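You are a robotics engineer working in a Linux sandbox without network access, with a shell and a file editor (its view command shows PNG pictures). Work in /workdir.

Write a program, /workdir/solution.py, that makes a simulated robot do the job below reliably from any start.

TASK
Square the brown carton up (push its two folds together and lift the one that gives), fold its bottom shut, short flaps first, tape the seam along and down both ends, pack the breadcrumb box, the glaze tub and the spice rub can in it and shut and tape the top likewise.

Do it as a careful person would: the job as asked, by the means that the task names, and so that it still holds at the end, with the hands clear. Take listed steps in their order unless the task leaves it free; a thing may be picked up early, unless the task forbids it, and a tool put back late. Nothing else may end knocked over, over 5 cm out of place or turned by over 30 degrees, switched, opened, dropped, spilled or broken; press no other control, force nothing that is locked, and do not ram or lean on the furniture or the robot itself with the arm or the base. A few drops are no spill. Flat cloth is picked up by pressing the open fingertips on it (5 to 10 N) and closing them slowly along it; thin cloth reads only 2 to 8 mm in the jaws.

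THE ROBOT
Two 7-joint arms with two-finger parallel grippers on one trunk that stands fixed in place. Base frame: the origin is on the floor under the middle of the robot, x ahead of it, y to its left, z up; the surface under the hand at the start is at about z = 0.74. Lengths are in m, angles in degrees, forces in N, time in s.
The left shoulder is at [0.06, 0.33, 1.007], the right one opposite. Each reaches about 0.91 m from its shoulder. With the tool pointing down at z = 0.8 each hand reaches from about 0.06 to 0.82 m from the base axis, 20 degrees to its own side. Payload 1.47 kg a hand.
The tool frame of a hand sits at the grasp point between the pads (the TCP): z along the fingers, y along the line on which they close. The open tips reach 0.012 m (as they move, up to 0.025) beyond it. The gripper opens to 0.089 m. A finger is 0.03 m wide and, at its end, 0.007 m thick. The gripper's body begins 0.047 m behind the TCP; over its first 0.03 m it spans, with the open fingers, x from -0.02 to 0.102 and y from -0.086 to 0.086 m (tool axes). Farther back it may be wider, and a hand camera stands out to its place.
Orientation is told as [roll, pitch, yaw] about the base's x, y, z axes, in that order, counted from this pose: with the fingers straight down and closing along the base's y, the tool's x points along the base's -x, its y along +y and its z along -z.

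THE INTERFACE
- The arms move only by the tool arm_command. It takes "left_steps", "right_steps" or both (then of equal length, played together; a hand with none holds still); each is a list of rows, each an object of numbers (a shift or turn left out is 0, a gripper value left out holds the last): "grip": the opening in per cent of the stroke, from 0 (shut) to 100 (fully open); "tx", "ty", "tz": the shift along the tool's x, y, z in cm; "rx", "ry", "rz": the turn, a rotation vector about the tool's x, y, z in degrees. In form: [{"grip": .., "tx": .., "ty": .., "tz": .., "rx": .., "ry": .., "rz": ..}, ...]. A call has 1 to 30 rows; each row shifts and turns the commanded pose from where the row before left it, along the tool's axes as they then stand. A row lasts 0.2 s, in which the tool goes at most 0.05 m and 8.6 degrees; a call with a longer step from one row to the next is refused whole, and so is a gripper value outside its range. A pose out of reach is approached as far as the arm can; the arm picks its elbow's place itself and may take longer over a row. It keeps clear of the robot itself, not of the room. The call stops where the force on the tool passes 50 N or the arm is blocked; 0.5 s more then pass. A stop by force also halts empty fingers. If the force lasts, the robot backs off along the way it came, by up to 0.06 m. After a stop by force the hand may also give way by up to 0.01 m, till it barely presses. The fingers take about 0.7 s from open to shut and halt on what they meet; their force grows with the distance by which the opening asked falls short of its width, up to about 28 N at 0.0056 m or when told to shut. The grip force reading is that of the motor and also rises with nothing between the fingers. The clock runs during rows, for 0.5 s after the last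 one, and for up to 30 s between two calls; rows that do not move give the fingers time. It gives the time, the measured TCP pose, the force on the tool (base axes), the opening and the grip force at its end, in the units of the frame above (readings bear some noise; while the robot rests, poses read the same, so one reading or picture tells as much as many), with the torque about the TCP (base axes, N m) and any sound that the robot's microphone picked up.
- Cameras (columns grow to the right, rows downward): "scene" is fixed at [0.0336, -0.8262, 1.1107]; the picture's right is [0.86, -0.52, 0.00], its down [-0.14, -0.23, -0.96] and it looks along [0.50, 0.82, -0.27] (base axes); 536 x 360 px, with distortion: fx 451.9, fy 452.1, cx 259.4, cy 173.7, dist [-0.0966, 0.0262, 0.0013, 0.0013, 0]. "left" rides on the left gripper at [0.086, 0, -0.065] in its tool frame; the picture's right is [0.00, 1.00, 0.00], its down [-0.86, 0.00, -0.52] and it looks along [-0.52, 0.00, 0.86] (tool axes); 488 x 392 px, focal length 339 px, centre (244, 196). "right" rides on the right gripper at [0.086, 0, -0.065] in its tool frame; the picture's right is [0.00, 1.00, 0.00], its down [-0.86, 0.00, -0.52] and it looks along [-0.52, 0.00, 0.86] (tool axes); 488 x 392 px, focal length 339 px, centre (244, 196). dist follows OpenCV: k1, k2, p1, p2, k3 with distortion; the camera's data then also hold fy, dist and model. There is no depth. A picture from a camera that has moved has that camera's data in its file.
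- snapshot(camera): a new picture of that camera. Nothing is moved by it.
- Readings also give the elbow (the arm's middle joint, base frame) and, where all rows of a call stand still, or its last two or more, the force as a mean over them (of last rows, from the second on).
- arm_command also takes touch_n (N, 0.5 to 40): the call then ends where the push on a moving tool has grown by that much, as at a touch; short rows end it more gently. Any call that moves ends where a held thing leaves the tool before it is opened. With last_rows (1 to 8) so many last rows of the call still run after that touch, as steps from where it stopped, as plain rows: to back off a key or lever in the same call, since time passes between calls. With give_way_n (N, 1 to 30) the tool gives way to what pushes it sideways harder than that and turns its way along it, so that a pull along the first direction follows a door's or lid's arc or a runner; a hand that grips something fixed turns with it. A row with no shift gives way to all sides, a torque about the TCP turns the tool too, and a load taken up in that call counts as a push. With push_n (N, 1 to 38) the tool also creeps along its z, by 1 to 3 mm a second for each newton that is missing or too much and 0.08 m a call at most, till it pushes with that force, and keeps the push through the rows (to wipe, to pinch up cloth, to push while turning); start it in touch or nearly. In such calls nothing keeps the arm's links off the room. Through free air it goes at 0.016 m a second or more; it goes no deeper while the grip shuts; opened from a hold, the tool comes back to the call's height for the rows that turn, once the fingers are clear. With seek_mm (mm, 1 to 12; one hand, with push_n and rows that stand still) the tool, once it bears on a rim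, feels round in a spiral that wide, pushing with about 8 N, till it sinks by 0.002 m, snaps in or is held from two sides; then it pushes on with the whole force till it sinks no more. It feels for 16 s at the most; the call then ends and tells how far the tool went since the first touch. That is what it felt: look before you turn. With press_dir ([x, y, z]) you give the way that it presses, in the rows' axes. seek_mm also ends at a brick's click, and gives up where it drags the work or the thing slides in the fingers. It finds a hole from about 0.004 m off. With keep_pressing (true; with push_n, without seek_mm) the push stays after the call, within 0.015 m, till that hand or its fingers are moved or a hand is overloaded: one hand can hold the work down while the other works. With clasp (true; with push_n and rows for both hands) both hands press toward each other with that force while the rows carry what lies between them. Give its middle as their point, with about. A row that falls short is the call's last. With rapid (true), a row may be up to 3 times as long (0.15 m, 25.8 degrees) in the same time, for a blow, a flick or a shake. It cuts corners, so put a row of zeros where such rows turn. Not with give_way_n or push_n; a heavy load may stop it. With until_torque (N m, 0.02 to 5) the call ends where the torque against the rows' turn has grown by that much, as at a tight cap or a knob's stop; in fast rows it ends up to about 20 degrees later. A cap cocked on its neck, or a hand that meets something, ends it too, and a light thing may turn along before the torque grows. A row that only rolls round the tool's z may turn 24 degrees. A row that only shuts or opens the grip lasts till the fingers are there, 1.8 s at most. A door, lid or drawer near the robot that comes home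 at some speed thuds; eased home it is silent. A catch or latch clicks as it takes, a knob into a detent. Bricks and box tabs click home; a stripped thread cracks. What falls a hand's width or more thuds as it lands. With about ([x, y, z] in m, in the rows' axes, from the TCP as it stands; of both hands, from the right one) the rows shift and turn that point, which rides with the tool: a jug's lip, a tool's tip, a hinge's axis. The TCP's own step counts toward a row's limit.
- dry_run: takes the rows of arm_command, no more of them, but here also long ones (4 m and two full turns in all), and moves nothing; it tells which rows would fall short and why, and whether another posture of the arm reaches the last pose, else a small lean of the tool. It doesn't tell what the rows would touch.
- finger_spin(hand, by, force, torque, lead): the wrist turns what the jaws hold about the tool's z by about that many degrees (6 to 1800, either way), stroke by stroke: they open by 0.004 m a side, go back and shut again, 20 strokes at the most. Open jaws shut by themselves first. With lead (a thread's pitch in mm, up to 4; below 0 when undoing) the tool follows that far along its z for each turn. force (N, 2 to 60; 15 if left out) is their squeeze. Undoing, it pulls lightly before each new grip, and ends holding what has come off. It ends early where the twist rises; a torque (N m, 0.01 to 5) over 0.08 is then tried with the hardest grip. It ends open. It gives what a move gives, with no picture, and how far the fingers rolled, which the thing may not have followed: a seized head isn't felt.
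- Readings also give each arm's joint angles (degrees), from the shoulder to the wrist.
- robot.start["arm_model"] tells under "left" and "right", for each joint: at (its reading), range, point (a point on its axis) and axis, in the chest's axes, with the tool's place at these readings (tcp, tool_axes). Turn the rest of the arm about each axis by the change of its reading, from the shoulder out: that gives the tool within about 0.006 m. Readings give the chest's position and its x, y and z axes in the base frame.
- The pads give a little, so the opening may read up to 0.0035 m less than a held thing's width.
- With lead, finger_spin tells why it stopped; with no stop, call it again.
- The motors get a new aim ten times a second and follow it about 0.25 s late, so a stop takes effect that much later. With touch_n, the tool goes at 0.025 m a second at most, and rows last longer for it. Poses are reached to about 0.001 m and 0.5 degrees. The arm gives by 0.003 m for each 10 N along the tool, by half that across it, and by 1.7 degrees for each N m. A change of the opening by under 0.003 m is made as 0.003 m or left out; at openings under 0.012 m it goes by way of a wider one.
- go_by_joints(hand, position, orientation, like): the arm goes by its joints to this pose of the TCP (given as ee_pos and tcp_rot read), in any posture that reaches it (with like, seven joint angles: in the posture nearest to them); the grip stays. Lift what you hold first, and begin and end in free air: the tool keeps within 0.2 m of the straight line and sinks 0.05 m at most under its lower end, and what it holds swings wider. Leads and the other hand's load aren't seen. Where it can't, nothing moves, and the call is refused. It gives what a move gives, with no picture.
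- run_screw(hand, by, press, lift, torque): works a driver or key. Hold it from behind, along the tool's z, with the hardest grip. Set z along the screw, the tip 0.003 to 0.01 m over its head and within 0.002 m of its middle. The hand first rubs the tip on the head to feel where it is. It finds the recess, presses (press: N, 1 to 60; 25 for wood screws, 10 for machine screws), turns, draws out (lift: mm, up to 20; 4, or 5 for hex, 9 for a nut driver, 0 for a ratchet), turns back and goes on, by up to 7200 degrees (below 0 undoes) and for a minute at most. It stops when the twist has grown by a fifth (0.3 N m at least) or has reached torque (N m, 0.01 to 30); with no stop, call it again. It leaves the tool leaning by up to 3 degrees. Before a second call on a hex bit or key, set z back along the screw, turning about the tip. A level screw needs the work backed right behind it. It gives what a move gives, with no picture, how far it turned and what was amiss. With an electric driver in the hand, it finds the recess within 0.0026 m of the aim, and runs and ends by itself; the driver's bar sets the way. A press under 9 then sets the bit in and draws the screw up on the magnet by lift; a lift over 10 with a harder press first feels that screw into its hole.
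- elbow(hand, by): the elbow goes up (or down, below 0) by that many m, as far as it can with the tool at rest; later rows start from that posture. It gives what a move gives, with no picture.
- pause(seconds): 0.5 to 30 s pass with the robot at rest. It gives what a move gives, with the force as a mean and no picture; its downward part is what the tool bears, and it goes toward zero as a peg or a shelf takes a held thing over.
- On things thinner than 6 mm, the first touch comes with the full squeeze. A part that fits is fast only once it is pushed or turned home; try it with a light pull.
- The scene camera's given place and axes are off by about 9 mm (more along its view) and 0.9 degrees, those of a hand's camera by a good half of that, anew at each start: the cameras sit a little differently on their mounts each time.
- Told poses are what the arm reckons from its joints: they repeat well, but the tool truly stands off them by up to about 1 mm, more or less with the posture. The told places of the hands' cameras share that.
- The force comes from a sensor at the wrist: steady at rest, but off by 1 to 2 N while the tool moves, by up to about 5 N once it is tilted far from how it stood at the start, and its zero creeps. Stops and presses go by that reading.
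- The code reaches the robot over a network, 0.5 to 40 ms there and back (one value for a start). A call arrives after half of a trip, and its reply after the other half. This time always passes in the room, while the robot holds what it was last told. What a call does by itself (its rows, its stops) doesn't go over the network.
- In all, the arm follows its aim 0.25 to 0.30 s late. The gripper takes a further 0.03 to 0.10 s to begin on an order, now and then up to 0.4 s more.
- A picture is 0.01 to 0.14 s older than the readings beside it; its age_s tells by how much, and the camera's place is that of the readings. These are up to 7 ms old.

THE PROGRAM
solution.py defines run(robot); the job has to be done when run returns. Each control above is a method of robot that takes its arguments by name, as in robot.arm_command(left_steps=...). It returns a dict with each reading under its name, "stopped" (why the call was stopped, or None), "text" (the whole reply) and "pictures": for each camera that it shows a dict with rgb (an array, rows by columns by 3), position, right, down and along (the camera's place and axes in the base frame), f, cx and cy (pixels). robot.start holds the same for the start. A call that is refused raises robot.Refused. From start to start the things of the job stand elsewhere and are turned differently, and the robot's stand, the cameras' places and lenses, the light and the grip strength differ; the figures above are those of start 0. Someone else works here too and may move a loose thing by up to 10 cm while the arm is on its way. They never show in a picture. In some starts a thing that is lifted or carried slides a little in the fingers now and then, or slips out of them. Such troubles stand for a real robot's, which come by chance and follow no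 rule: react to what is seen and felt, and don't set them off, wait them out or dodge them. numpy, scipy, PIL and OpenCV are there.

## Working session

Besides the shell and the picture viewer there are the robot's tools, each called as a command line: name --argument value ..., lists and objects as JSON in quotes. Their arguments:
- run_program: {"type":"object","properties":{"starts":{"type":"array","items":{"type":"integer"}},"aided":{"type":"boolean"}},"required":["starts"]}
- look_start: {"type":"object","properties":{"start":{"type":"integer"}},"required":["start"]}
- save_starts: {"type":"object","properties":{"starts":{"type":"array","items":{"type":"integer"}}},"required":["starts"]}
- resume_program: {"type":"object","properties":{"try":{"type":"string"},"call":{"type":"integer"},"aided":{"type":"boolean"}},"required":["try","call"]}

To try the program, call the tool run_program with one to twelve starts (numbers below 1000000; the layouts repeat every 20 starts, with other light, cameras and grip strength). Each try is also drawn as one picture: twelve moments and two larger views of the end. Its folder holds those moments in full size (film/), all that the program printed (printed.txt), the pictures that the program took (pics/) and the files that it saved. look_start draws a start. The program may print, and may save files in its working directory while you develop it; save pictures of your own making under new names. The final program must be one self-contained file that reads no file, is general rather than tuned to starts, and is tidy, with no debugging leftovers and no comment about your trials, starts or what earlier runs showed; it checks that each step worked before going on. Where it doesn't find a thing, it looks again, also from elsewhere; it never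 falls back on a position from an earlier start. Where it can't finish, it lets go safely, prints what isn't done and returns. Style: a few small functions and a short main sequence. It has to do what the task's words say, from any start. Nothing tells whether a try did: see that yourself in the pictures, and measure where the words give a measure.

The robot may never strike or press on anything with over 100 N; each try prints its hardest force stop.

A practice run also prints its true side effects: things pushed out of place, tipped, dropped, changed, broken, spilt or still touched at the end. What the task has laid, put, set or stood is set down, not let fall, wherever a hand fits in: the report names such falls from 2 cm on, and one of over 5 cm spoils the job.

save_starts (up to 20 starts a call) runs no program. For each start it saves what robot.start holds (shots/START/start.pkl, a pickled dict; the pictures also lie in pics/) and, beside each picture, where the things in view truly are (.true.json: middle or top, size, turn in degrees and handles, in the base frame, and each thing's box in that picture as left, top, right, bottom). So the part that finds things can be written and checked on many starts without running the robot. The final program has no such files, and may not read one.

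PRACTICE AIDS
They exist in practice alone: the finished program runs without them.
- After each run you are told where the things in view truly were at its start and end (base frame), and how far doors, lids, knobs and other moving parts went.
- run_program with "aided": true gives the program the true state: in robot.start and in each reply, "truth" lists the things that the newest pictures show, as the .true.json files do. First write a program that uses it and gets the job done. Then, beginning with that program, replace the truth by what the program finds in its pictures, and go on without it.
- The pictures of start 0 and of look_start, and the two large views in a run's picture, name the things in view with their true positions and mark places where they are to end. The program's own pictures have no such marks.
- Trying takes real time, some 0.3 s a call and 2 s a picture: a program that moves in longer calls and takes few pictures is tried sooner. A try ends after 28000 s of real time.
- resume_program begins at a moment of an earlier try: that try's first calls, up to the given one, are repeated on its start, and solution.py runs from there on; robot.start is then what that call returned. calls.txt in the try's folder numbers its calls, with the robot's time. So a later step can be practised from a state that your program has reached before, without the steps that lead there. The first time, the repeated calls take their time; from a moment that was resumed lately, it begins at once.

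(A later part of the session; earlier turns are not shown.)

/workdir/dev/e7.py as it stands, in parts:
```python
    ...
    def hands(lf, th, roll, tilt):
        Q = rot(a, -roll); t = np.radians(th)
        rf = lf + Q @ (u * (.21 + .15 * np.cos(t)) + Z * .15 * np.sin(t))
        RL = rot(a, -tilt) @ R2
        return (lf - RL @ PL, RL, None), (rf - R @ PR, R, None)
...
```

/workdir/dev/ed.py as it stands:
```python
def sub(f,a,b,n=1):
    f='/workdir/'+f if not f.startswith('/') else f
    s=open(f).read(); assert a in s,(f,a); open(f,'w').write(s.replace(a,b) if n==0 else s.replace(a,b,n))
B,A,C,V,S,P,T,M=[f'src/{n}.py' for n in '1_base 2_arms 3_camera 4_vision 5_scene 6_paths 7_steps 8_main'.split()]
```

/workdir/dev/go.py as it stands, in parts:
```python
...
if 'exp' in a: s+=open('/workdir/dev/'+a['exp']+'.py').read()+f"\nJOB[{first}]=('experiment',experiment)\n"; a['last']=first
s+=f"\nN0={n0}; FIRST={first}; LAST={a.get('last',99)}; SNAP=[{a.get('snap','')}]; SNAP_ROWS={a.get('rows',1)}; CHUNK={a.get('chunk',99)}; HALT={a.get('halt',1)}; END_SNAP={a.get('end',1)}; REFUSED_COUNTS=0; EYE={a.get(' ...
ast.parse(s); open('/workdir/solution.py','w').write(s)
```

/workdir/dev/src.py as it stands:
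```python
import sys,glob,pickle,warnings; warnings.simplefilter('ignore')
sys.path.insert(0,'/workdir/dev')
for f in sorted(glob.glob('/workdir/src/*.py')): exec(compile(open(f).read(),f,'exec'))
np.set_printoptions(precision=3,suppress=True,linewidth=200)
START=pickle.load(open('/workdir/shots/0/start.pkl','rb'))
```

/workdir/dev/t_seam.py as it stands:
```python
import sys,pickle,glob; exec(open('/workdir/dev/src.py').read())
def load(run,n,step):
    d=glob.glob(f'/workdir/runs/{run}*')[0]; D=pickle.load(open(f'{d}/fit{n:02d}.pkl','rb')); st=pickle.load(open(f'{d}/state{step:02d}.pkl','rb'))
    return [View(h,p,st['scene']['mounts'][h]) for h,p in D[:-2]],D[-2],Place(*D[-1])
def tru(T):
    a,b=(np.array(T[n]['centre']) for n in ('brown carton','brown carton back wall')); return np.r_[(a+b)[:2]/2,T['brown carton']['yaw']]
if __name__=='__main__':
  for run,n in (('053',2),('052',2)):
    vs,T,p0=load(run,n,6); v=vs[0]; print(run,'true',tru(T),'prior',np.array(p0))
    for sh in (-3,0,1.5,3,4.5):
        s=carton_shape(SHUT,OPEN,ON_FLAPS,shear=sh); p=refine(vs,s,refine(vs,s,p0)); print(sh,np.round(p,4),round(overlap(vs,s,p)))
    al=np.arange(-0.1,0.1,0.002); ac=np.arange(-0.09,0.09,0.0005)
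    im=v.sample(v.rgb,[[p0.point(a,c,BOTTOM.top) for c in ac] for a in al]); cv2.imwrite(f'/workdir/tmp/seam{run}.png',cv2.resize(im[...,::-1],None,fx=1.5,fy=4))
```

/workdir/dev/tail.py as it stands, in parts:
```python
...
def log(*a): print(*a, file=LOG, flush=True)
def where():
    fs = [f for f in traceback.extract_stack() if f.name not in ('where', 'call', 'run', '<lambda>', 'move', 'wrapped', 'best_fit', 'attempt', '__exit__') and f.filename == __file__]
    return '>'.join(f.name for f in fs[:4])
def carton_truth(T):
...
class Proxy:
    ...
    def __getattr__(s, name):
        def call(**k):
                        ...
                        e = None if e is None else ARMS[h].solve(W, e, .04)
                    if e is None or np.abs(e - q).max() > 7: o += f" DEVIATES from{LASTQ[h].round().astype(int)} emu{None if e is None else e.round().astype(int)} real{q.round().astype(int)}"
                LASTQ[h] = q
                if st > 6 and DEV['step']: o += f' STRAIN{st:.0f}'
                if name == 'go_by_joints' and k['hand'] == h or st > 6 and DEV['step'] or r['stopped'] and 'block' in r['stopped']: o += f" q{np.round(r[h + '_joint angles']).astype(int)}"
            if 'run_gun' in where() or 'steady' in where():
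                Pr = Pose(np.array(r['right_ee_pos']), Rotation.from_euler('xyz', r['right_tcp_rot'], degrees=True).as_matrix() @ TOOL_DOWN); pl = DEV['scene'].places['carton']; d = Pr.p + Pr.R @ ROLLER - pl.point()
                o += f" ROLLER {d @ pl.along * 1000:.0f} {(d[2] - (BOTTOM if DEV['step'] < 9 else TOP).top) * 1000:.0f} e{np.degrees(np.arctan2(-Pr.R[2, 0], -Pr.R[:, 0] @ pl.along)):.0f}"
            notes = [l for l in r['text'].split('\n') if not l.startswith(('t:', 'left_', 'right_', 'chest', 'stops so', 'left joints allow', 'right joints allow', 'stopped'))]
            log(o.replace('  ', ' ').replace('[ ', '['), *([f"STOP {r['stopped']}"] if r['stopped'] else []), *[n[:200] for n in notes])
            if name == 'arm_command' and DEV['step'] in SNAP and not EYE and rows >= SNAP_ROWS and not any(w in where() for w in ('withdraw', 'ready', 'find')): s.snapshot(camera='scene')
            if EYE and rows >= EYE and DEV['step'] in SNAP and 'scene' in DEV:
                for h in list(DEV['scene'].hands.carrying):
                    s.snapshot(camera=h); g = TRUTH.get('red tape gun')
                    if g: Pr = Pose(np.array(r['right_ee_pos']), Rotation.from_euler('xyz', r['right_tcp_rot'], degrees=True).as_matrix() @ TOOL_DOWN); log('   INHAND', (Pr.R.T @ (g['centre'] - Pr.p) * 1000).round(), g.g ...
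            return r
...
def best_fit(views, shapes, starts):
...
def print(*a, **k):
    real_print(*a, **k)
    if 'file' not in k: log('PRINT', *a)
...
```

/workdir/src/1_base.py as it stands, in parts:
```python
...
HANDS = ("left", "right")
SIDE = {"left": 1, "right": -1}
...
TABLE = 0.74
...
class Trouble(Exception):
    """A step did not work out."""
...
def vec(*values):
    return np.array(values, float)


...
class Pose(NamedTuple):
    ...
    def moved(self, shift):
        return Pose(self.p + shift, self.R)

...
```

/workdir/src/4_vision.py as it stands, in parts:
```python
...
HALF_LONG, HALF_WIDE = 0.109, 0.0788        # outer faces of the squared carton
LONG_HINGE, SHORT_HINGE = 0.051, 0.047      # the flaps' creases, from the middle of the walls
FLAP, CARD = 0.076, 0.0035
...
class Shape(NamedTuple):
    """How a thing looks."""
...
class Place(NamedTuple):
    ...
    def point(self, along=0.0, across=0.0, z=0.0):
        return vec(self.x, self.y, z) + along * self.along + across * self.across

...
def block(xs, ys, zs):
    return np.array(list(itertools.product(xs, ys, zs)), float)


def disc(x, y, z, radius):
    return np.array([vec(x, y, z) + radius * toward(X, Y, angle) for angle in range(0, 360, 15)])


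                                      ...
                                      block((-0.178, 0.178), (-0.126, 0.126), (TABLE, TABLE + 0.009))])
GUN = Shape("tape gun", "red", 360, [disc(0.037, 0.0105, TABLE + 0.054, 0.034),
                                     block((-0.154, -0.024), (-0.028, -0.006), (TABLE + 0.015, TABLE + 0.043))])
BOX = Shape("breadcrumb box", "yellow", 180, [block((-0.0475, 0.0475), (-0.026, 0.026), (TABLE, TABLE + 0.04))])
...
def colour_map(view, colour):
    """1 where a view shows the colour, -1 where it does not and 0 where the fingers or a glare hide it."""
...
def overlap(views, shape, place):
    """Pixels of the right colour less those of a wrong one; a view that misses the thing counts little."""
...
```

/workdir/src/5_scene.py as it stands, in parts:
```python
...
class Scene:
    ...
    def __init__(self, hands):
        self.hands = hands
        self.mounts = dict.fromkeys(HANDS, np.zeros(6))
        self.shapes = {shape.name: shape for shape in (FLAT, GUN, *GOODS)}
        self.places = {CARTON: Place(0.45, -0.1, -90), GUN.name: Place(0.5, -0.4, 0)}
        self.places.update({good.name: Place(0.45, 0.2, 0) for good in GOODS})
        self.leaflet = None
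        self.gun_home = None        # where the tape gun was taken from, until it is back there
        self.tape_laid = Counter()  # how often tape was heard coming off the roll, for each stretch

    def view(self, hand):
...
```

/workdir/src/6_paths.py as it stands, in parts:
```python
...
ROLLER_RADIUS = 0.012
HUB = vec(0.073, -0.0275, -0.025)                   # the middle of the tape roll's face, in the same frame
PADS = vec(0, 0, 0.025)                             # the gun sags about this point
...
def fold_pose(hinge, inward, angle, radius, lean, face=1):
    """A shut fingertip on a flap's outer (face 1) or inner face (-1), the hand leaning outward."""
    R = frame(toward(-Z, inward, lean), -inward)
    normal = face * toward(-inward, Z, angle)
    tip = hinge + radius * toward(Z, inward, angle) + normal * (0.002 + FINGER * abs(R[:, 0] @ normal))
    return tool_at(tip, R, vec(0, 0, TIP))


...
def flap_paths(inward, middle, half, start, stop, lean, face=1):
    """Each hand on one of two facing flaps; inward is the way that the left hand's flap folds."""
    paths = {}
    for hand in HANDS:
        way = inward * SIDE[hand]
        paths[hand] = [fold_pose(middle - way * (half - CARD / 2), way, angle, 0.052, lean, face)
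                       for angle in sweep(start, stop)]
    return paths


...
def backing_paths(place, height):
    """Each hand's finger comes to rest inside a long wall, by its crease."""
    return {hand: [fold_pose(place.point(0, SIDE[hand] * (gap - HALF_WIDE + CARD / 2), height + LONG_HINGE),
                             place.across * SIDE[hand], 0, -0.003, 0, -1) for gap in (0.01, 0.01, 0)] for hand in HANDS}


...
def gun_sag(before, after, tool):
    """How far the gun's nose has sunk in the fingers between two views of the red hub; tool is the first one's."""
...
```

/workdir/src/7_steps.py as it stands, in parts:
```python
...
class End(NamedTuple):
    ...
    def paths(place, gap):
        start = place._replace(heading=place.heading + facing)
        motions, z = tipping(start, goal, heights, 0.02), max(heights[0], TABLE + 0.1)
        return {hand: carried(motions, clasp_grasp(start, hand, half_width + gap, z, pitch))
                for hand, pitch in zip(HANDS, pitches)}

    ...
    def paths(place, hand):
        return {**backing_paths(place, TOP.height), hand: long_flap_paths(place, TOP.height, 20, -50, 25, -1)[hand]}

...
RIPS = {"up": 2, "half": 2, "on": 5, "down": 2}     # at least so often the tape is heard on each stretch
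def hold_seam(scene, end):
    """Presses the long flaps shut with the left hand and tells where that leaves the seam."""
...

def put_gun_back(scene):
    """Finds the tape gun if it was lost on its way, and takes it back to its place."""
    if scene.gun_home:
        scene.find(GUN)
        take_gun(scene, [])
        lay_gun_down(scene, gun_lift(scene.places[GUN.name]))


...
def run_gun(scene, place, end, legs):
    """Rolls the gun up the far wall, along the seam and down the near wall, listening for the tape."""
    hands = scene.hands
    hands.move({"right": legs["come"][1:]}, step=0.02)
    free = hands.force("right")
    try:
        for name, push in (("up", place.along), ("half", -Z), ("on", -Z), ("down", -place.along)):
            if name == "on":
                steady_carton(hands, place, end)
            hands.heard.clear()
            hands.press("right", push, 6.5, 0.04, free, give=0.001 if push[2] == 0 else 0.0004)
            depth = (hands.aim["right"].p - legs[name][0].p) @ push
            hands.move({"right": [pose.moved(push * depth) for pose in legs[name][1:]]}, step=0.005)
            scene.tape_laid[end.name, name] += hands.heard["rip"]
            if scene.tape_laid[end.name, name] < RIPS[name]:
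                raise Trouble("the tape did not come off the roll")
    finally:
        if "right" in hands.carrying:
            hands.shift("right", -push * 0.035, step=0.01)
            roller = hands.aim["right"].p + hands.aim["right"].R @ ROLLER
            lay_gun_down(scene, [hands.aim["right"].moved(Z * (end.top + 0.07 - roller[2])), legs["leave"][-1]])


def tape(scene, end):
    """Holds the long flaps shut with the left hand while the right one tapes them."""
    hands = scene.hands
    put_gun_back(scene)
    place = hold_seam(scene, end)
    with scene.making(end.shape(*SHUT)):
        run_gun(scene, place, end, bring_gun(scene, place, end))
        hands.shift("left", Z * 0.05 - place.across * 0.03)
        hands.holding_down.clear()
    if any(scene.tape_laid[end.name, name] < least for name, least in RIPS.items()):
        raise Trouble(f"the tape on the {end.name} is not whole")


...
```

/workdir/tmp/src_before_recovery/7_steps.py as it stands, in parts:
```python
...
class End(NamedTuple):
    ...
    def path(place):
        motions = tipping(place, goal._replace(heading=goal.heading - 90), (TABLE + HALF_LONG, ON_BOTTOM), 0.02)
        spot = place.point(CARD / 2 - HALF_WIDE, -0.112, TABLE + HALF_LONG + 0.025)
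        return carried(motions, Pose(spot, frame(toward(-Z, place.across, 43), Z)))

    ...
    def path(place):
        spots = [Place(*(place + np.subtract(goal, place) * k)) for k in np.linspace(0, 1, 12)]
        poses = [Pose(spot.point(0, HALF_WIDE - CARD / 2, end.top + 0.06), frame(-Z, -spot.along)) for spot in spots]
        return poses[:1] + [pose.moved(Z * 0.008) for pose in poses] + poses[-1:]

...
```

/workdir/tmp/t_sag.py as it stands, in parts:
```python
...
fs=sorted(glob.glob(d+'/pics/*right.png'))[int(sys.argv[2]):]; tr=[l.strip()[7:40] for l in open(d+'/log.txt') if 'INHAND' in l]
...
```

```bash
cd /workdir; python3 - <<'E'
exec(open('dev/ed.py').read())
sub(P,'''    return {hand: [fold_pose(place.point(0, SIDE[hand] * (gap - HALF_WIDE + CARD / 2), height + LONG_HINGE),
                             place.across * SIDE[hand], 0, -0.003, 0, -1) for gap in (0.01, 0.01, 0)] for hand in HANDS}
''','''    paths = {}
    for hand in HANDS:
        inward = place.across * SIDE[hand]
        pose = fold_pose(place.point(z=height + LONG_HINGE) - inward * (HALF_WIDE - CARD / 2), inward, 0, -0.003, 0, -1)
        paths[hand] = [pose.moved(inward * 0.01 + Z * 0.017), pose.moved(inward * 0.01), pose]
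    return paths
''')
sub(T,'''            scene.tape_laid[end.name, name] += hands.heard["rip"]
            if scene.tape_laid[end.name, name] < RIPS[name]:
                raise Trouble("the tape did not come off the roll")
''','''            if hands.heard["rip"] < RIPS[name]:
                raise Trouble("the tape did not come off the roll")
        scene.taped.add(end)
''')
sub(T,'''    put_gun_back(scene)
    place = hold_seam(scene, end)
''','''    if end in scene.taped:
        return
    put_gun_back(scene)
    place = hold_seam(scene, end)
''')
sub(T,'''    if any(scene.tape_laid[end.name, name] < least for name, least in RIPS.items()):
        raise Trouble(f"the tape on the {end.name} is not whole")
''','''    if end not in scene.taped:
        raise Trouble(f"the tape on the {end.name} is not whole")
''')
sub(T,"scene.taped.add(end)","scene.taped.add(end.name)"); sub(T,"if end in scene.taped","if end.name in scene.taped"); sub(T,"if end not in scene.taped","if end.name not in scene.taped")
sub(S,"        self.tape_laid = Counter()  # how often tape was heard coming off the roll, for each stretch\n","        self.taped = set()          # the ends of the carton that have a whole strip\n")
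sub('dev/tail.py',"""            notes = [l""","""            if where().endswith(('take>shift', 'take')): o += f" GRIP{max(r['left_grip_force'], r['right_grip_force'])}"
            notes = [l""")
sub('dev/tail.py',"'attempt', '__exit__')","'attempt', '__exit__', 'approach', 'making')")
sub('dev/tail.py',"for f in fs[:4])","for f in fs if f.name != 'tape' or f is fs[0])")
E
cat > tmp/t_gun.py <<'E'
exec(open('dev/t_seam.py').read().split("if __name__")[0]); import re,os
cases=[]
for d in sorted(glob.glob('runs/05[47]*')+glob.glob('runs/06*')):
    st=sorted(glob.glob(d+'/state*.pkl'))[-1]; k=0
    for l in open(d+'/log.txt'):
        m=re.search(r'FIT#(\d+) .*tape gun\[.*TRUE \[([^]]*)\] yaw=(\S+) tilt=0',l)
        if m and os.path.exists(f'{d}/fit{int(m[1]):02d}.pkl') and k<3:
            vs,T_,g=load(d[5:],int(m[1]),int(st[-6:-4])); t=Place(*eval(m[2])[:2],float(m[3]))
            if len(vs)<3: cases.append((d[5:],vs,t)); k+=1
def shape(p): return Shape('g','red',360,[disc(p[0],p[1],TABLE+p[2],p[3]),block((p[4],p[5]),(p[6],p[7]),(TABLE+p[8],TABLE+p[9]))])
p0=vec(.037,.0105,.054,.034,-.154,-.024,-.028,-.006,.015,.043)
def show(p):
    for n,vs,t in cases:
        f,_,pl=best_fit(vs,[shape(p)],[t]); d=pl.point()-t.point(); print(f'{n[4:]} z{vs[0].position[2]:.2f} {f:.2f} {d@t.along*1000:.1f} {d@t.across*1000:.1f} {pl.heading-t.heading:.1f}',end=' | ')
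    print()
far=[c for c in cases if c[1][0].position[2]>.9]
cases=far; show(p0)
def cost(x):
    s=shape(p0+x*.003); return -sum(overlap(vs,s,t)/sum(np.maximum(colour_map(v,'red'),0).sum() for v in vs) for _,vs,t in far)+.002*x@x
r=minimize(cost,np.zeros(10),method='Powell',options=dict(xtol=.05,ftol=1e-4,maxiter=4)); p=p0+r.x*.003; print(p.round(4).tolist()); show(p)
E
python3 tmp/t_gun.py
```

```text
start1 z0.96 0.86 -5.2 1.3 0.2 | start2 z0.96 0.85 -3.0 -0.6 -0.3 | start3 z0.96 0.85 -4.7 -0.4 -0.1 | start3 z0.96 0.87 -3.9 0.1 0.2 | start4 z0.95 0.87 -3.2 -0.5 -0.4 | start26 z0.96 0.87 -4.5 -0.7 -0.6 | start27 z0.95 0.85 -2.3 0.8 0.1 | start27 z1.26 0.96 1.1 1.1 0.3 | start28 z0.96 0.84 -4.6 -1.3 -0.0 | start28 z0.96 0.85 -4.5 -0.8 -0.3 | start30 z0.95 0.88 -3.8 -2.1 -0.9 | start30 z0.95 0.91 -4.3 -2.7 -1.1 | start30 z0.95 0.89 -4.1 -2.1 -0.7 | start30 z0.95 0.90 -4.1 -2.0 -0.7 | 
[0.0363, 0.0084, 0.0594, 0.0354, -0.151, -0.0268, -0.0278, -0.0068, 0.0144, 0.0429]
start1 z0.96 0.98 -1.2 2.3 0.5 | start2 z0.96 0.98 1.0 0.4 0.3 | start3 z0.96 0.98 -0.6 0.8 0.3 | start3 z0.96 0.98 -0.2 0.9 0.4 | start4 z0.95 0.97 0.7 0.2 -0.1 | start26 z0.96 0.98 -0.4 -0.1 -0.4 | start27 z0.95 0.98 1.5 1.5 0.4 | start27 z1.26 0.96 0.4 2.4 0.8 | start28 z0.96 0.98 -0.5 -0.4 0.2 | start28 z0.96 0.97 -0.8 -0.1 0.1 | start30 z0.95 0.97 0.8 -1.3 -0.3 | start30 z0.95 0.97 -0.4 -2.0 -0.8 | start30 z0.95 0.97 0.2 -1.2 -0.3 | start30 z0.95 0.97 0.1 -1.3 -0.4 | 
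```

```bash
cd /workdir; python3 - <<'E'
exec(open('dev/ed.py').read())
sub(V,"disc(0.037, 0.0105, TABLE + 0.054, 0.034)","disc(0.0363, 0.009, TABLE + 0.059, 0.035)")
sub(V,"block((-0.154, -0.024), (-0.028, -0.006)","block((-0.151, -0.027), (-0.028, -0.006)")
sub(P,"HUB = vec(0.073, -0.0275, -0.025) ","HUB = vec(0.072, -0.026, -0.03)   ")
E
cat > tmp/t_sag2.py <<'E'
exec(open('tmp/t_sag.py').read().split("def slip")[0])
cases=[]
def add(d,a,b,t):
    m=pickle.load(open(d+'/state06.pkl','rb'))['scene']['mounts']['right']; fs=sorted(glob.glob(d+'/pics/*right.png')); cases.append((load(fs[a],m),load(fs[b],m)[0],t))
for i,t in ((2,4),(4,5),(6,4),(9,1),(16,11)): add('runs/058_start28',11,i,t)
add('runs/059_start30',-2,-1,25)
add('runs/060_start30',2,3,2); fs=sorted(glob.glob('runs/060_start30/pics/*right.png')); add('runs/060_start30',7,8,6)
for z in (0.01,.015,.02,.025):
    PADS=vec(0,0,z); print(z,[(float(gun_sag(a[0],b,a[1])),t) for a,b,t in cases])
E
python3 tmp/t_sag2.py
```

```text
0.01 [(4.0, 4), (4.5, 5), (4.0, 4), (3.5, 1), (13.0, 11), (19.5, 25), (1.5, 2), (4.0, 6)]
0.015 [(3.5, 4), (4.0, 5), (3.5, 4), (3.0, 1), (12.0, 11), (18.0, 25), (1.0, 2), (4.0, 6)]
0.02 [(3.5, 4), (4.0, 5), (3.5, 4), (3.0, 1), (11.0, 11), (16.5, 25), (1.0, 2), (3.5, 6)]
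0.025 [(3.5, 4), (3.5, 5), (3.5, 4), (3.0, 1), (10.5, 11), (15.5, 25), (1.0, 2), (3.5, 6)]
```

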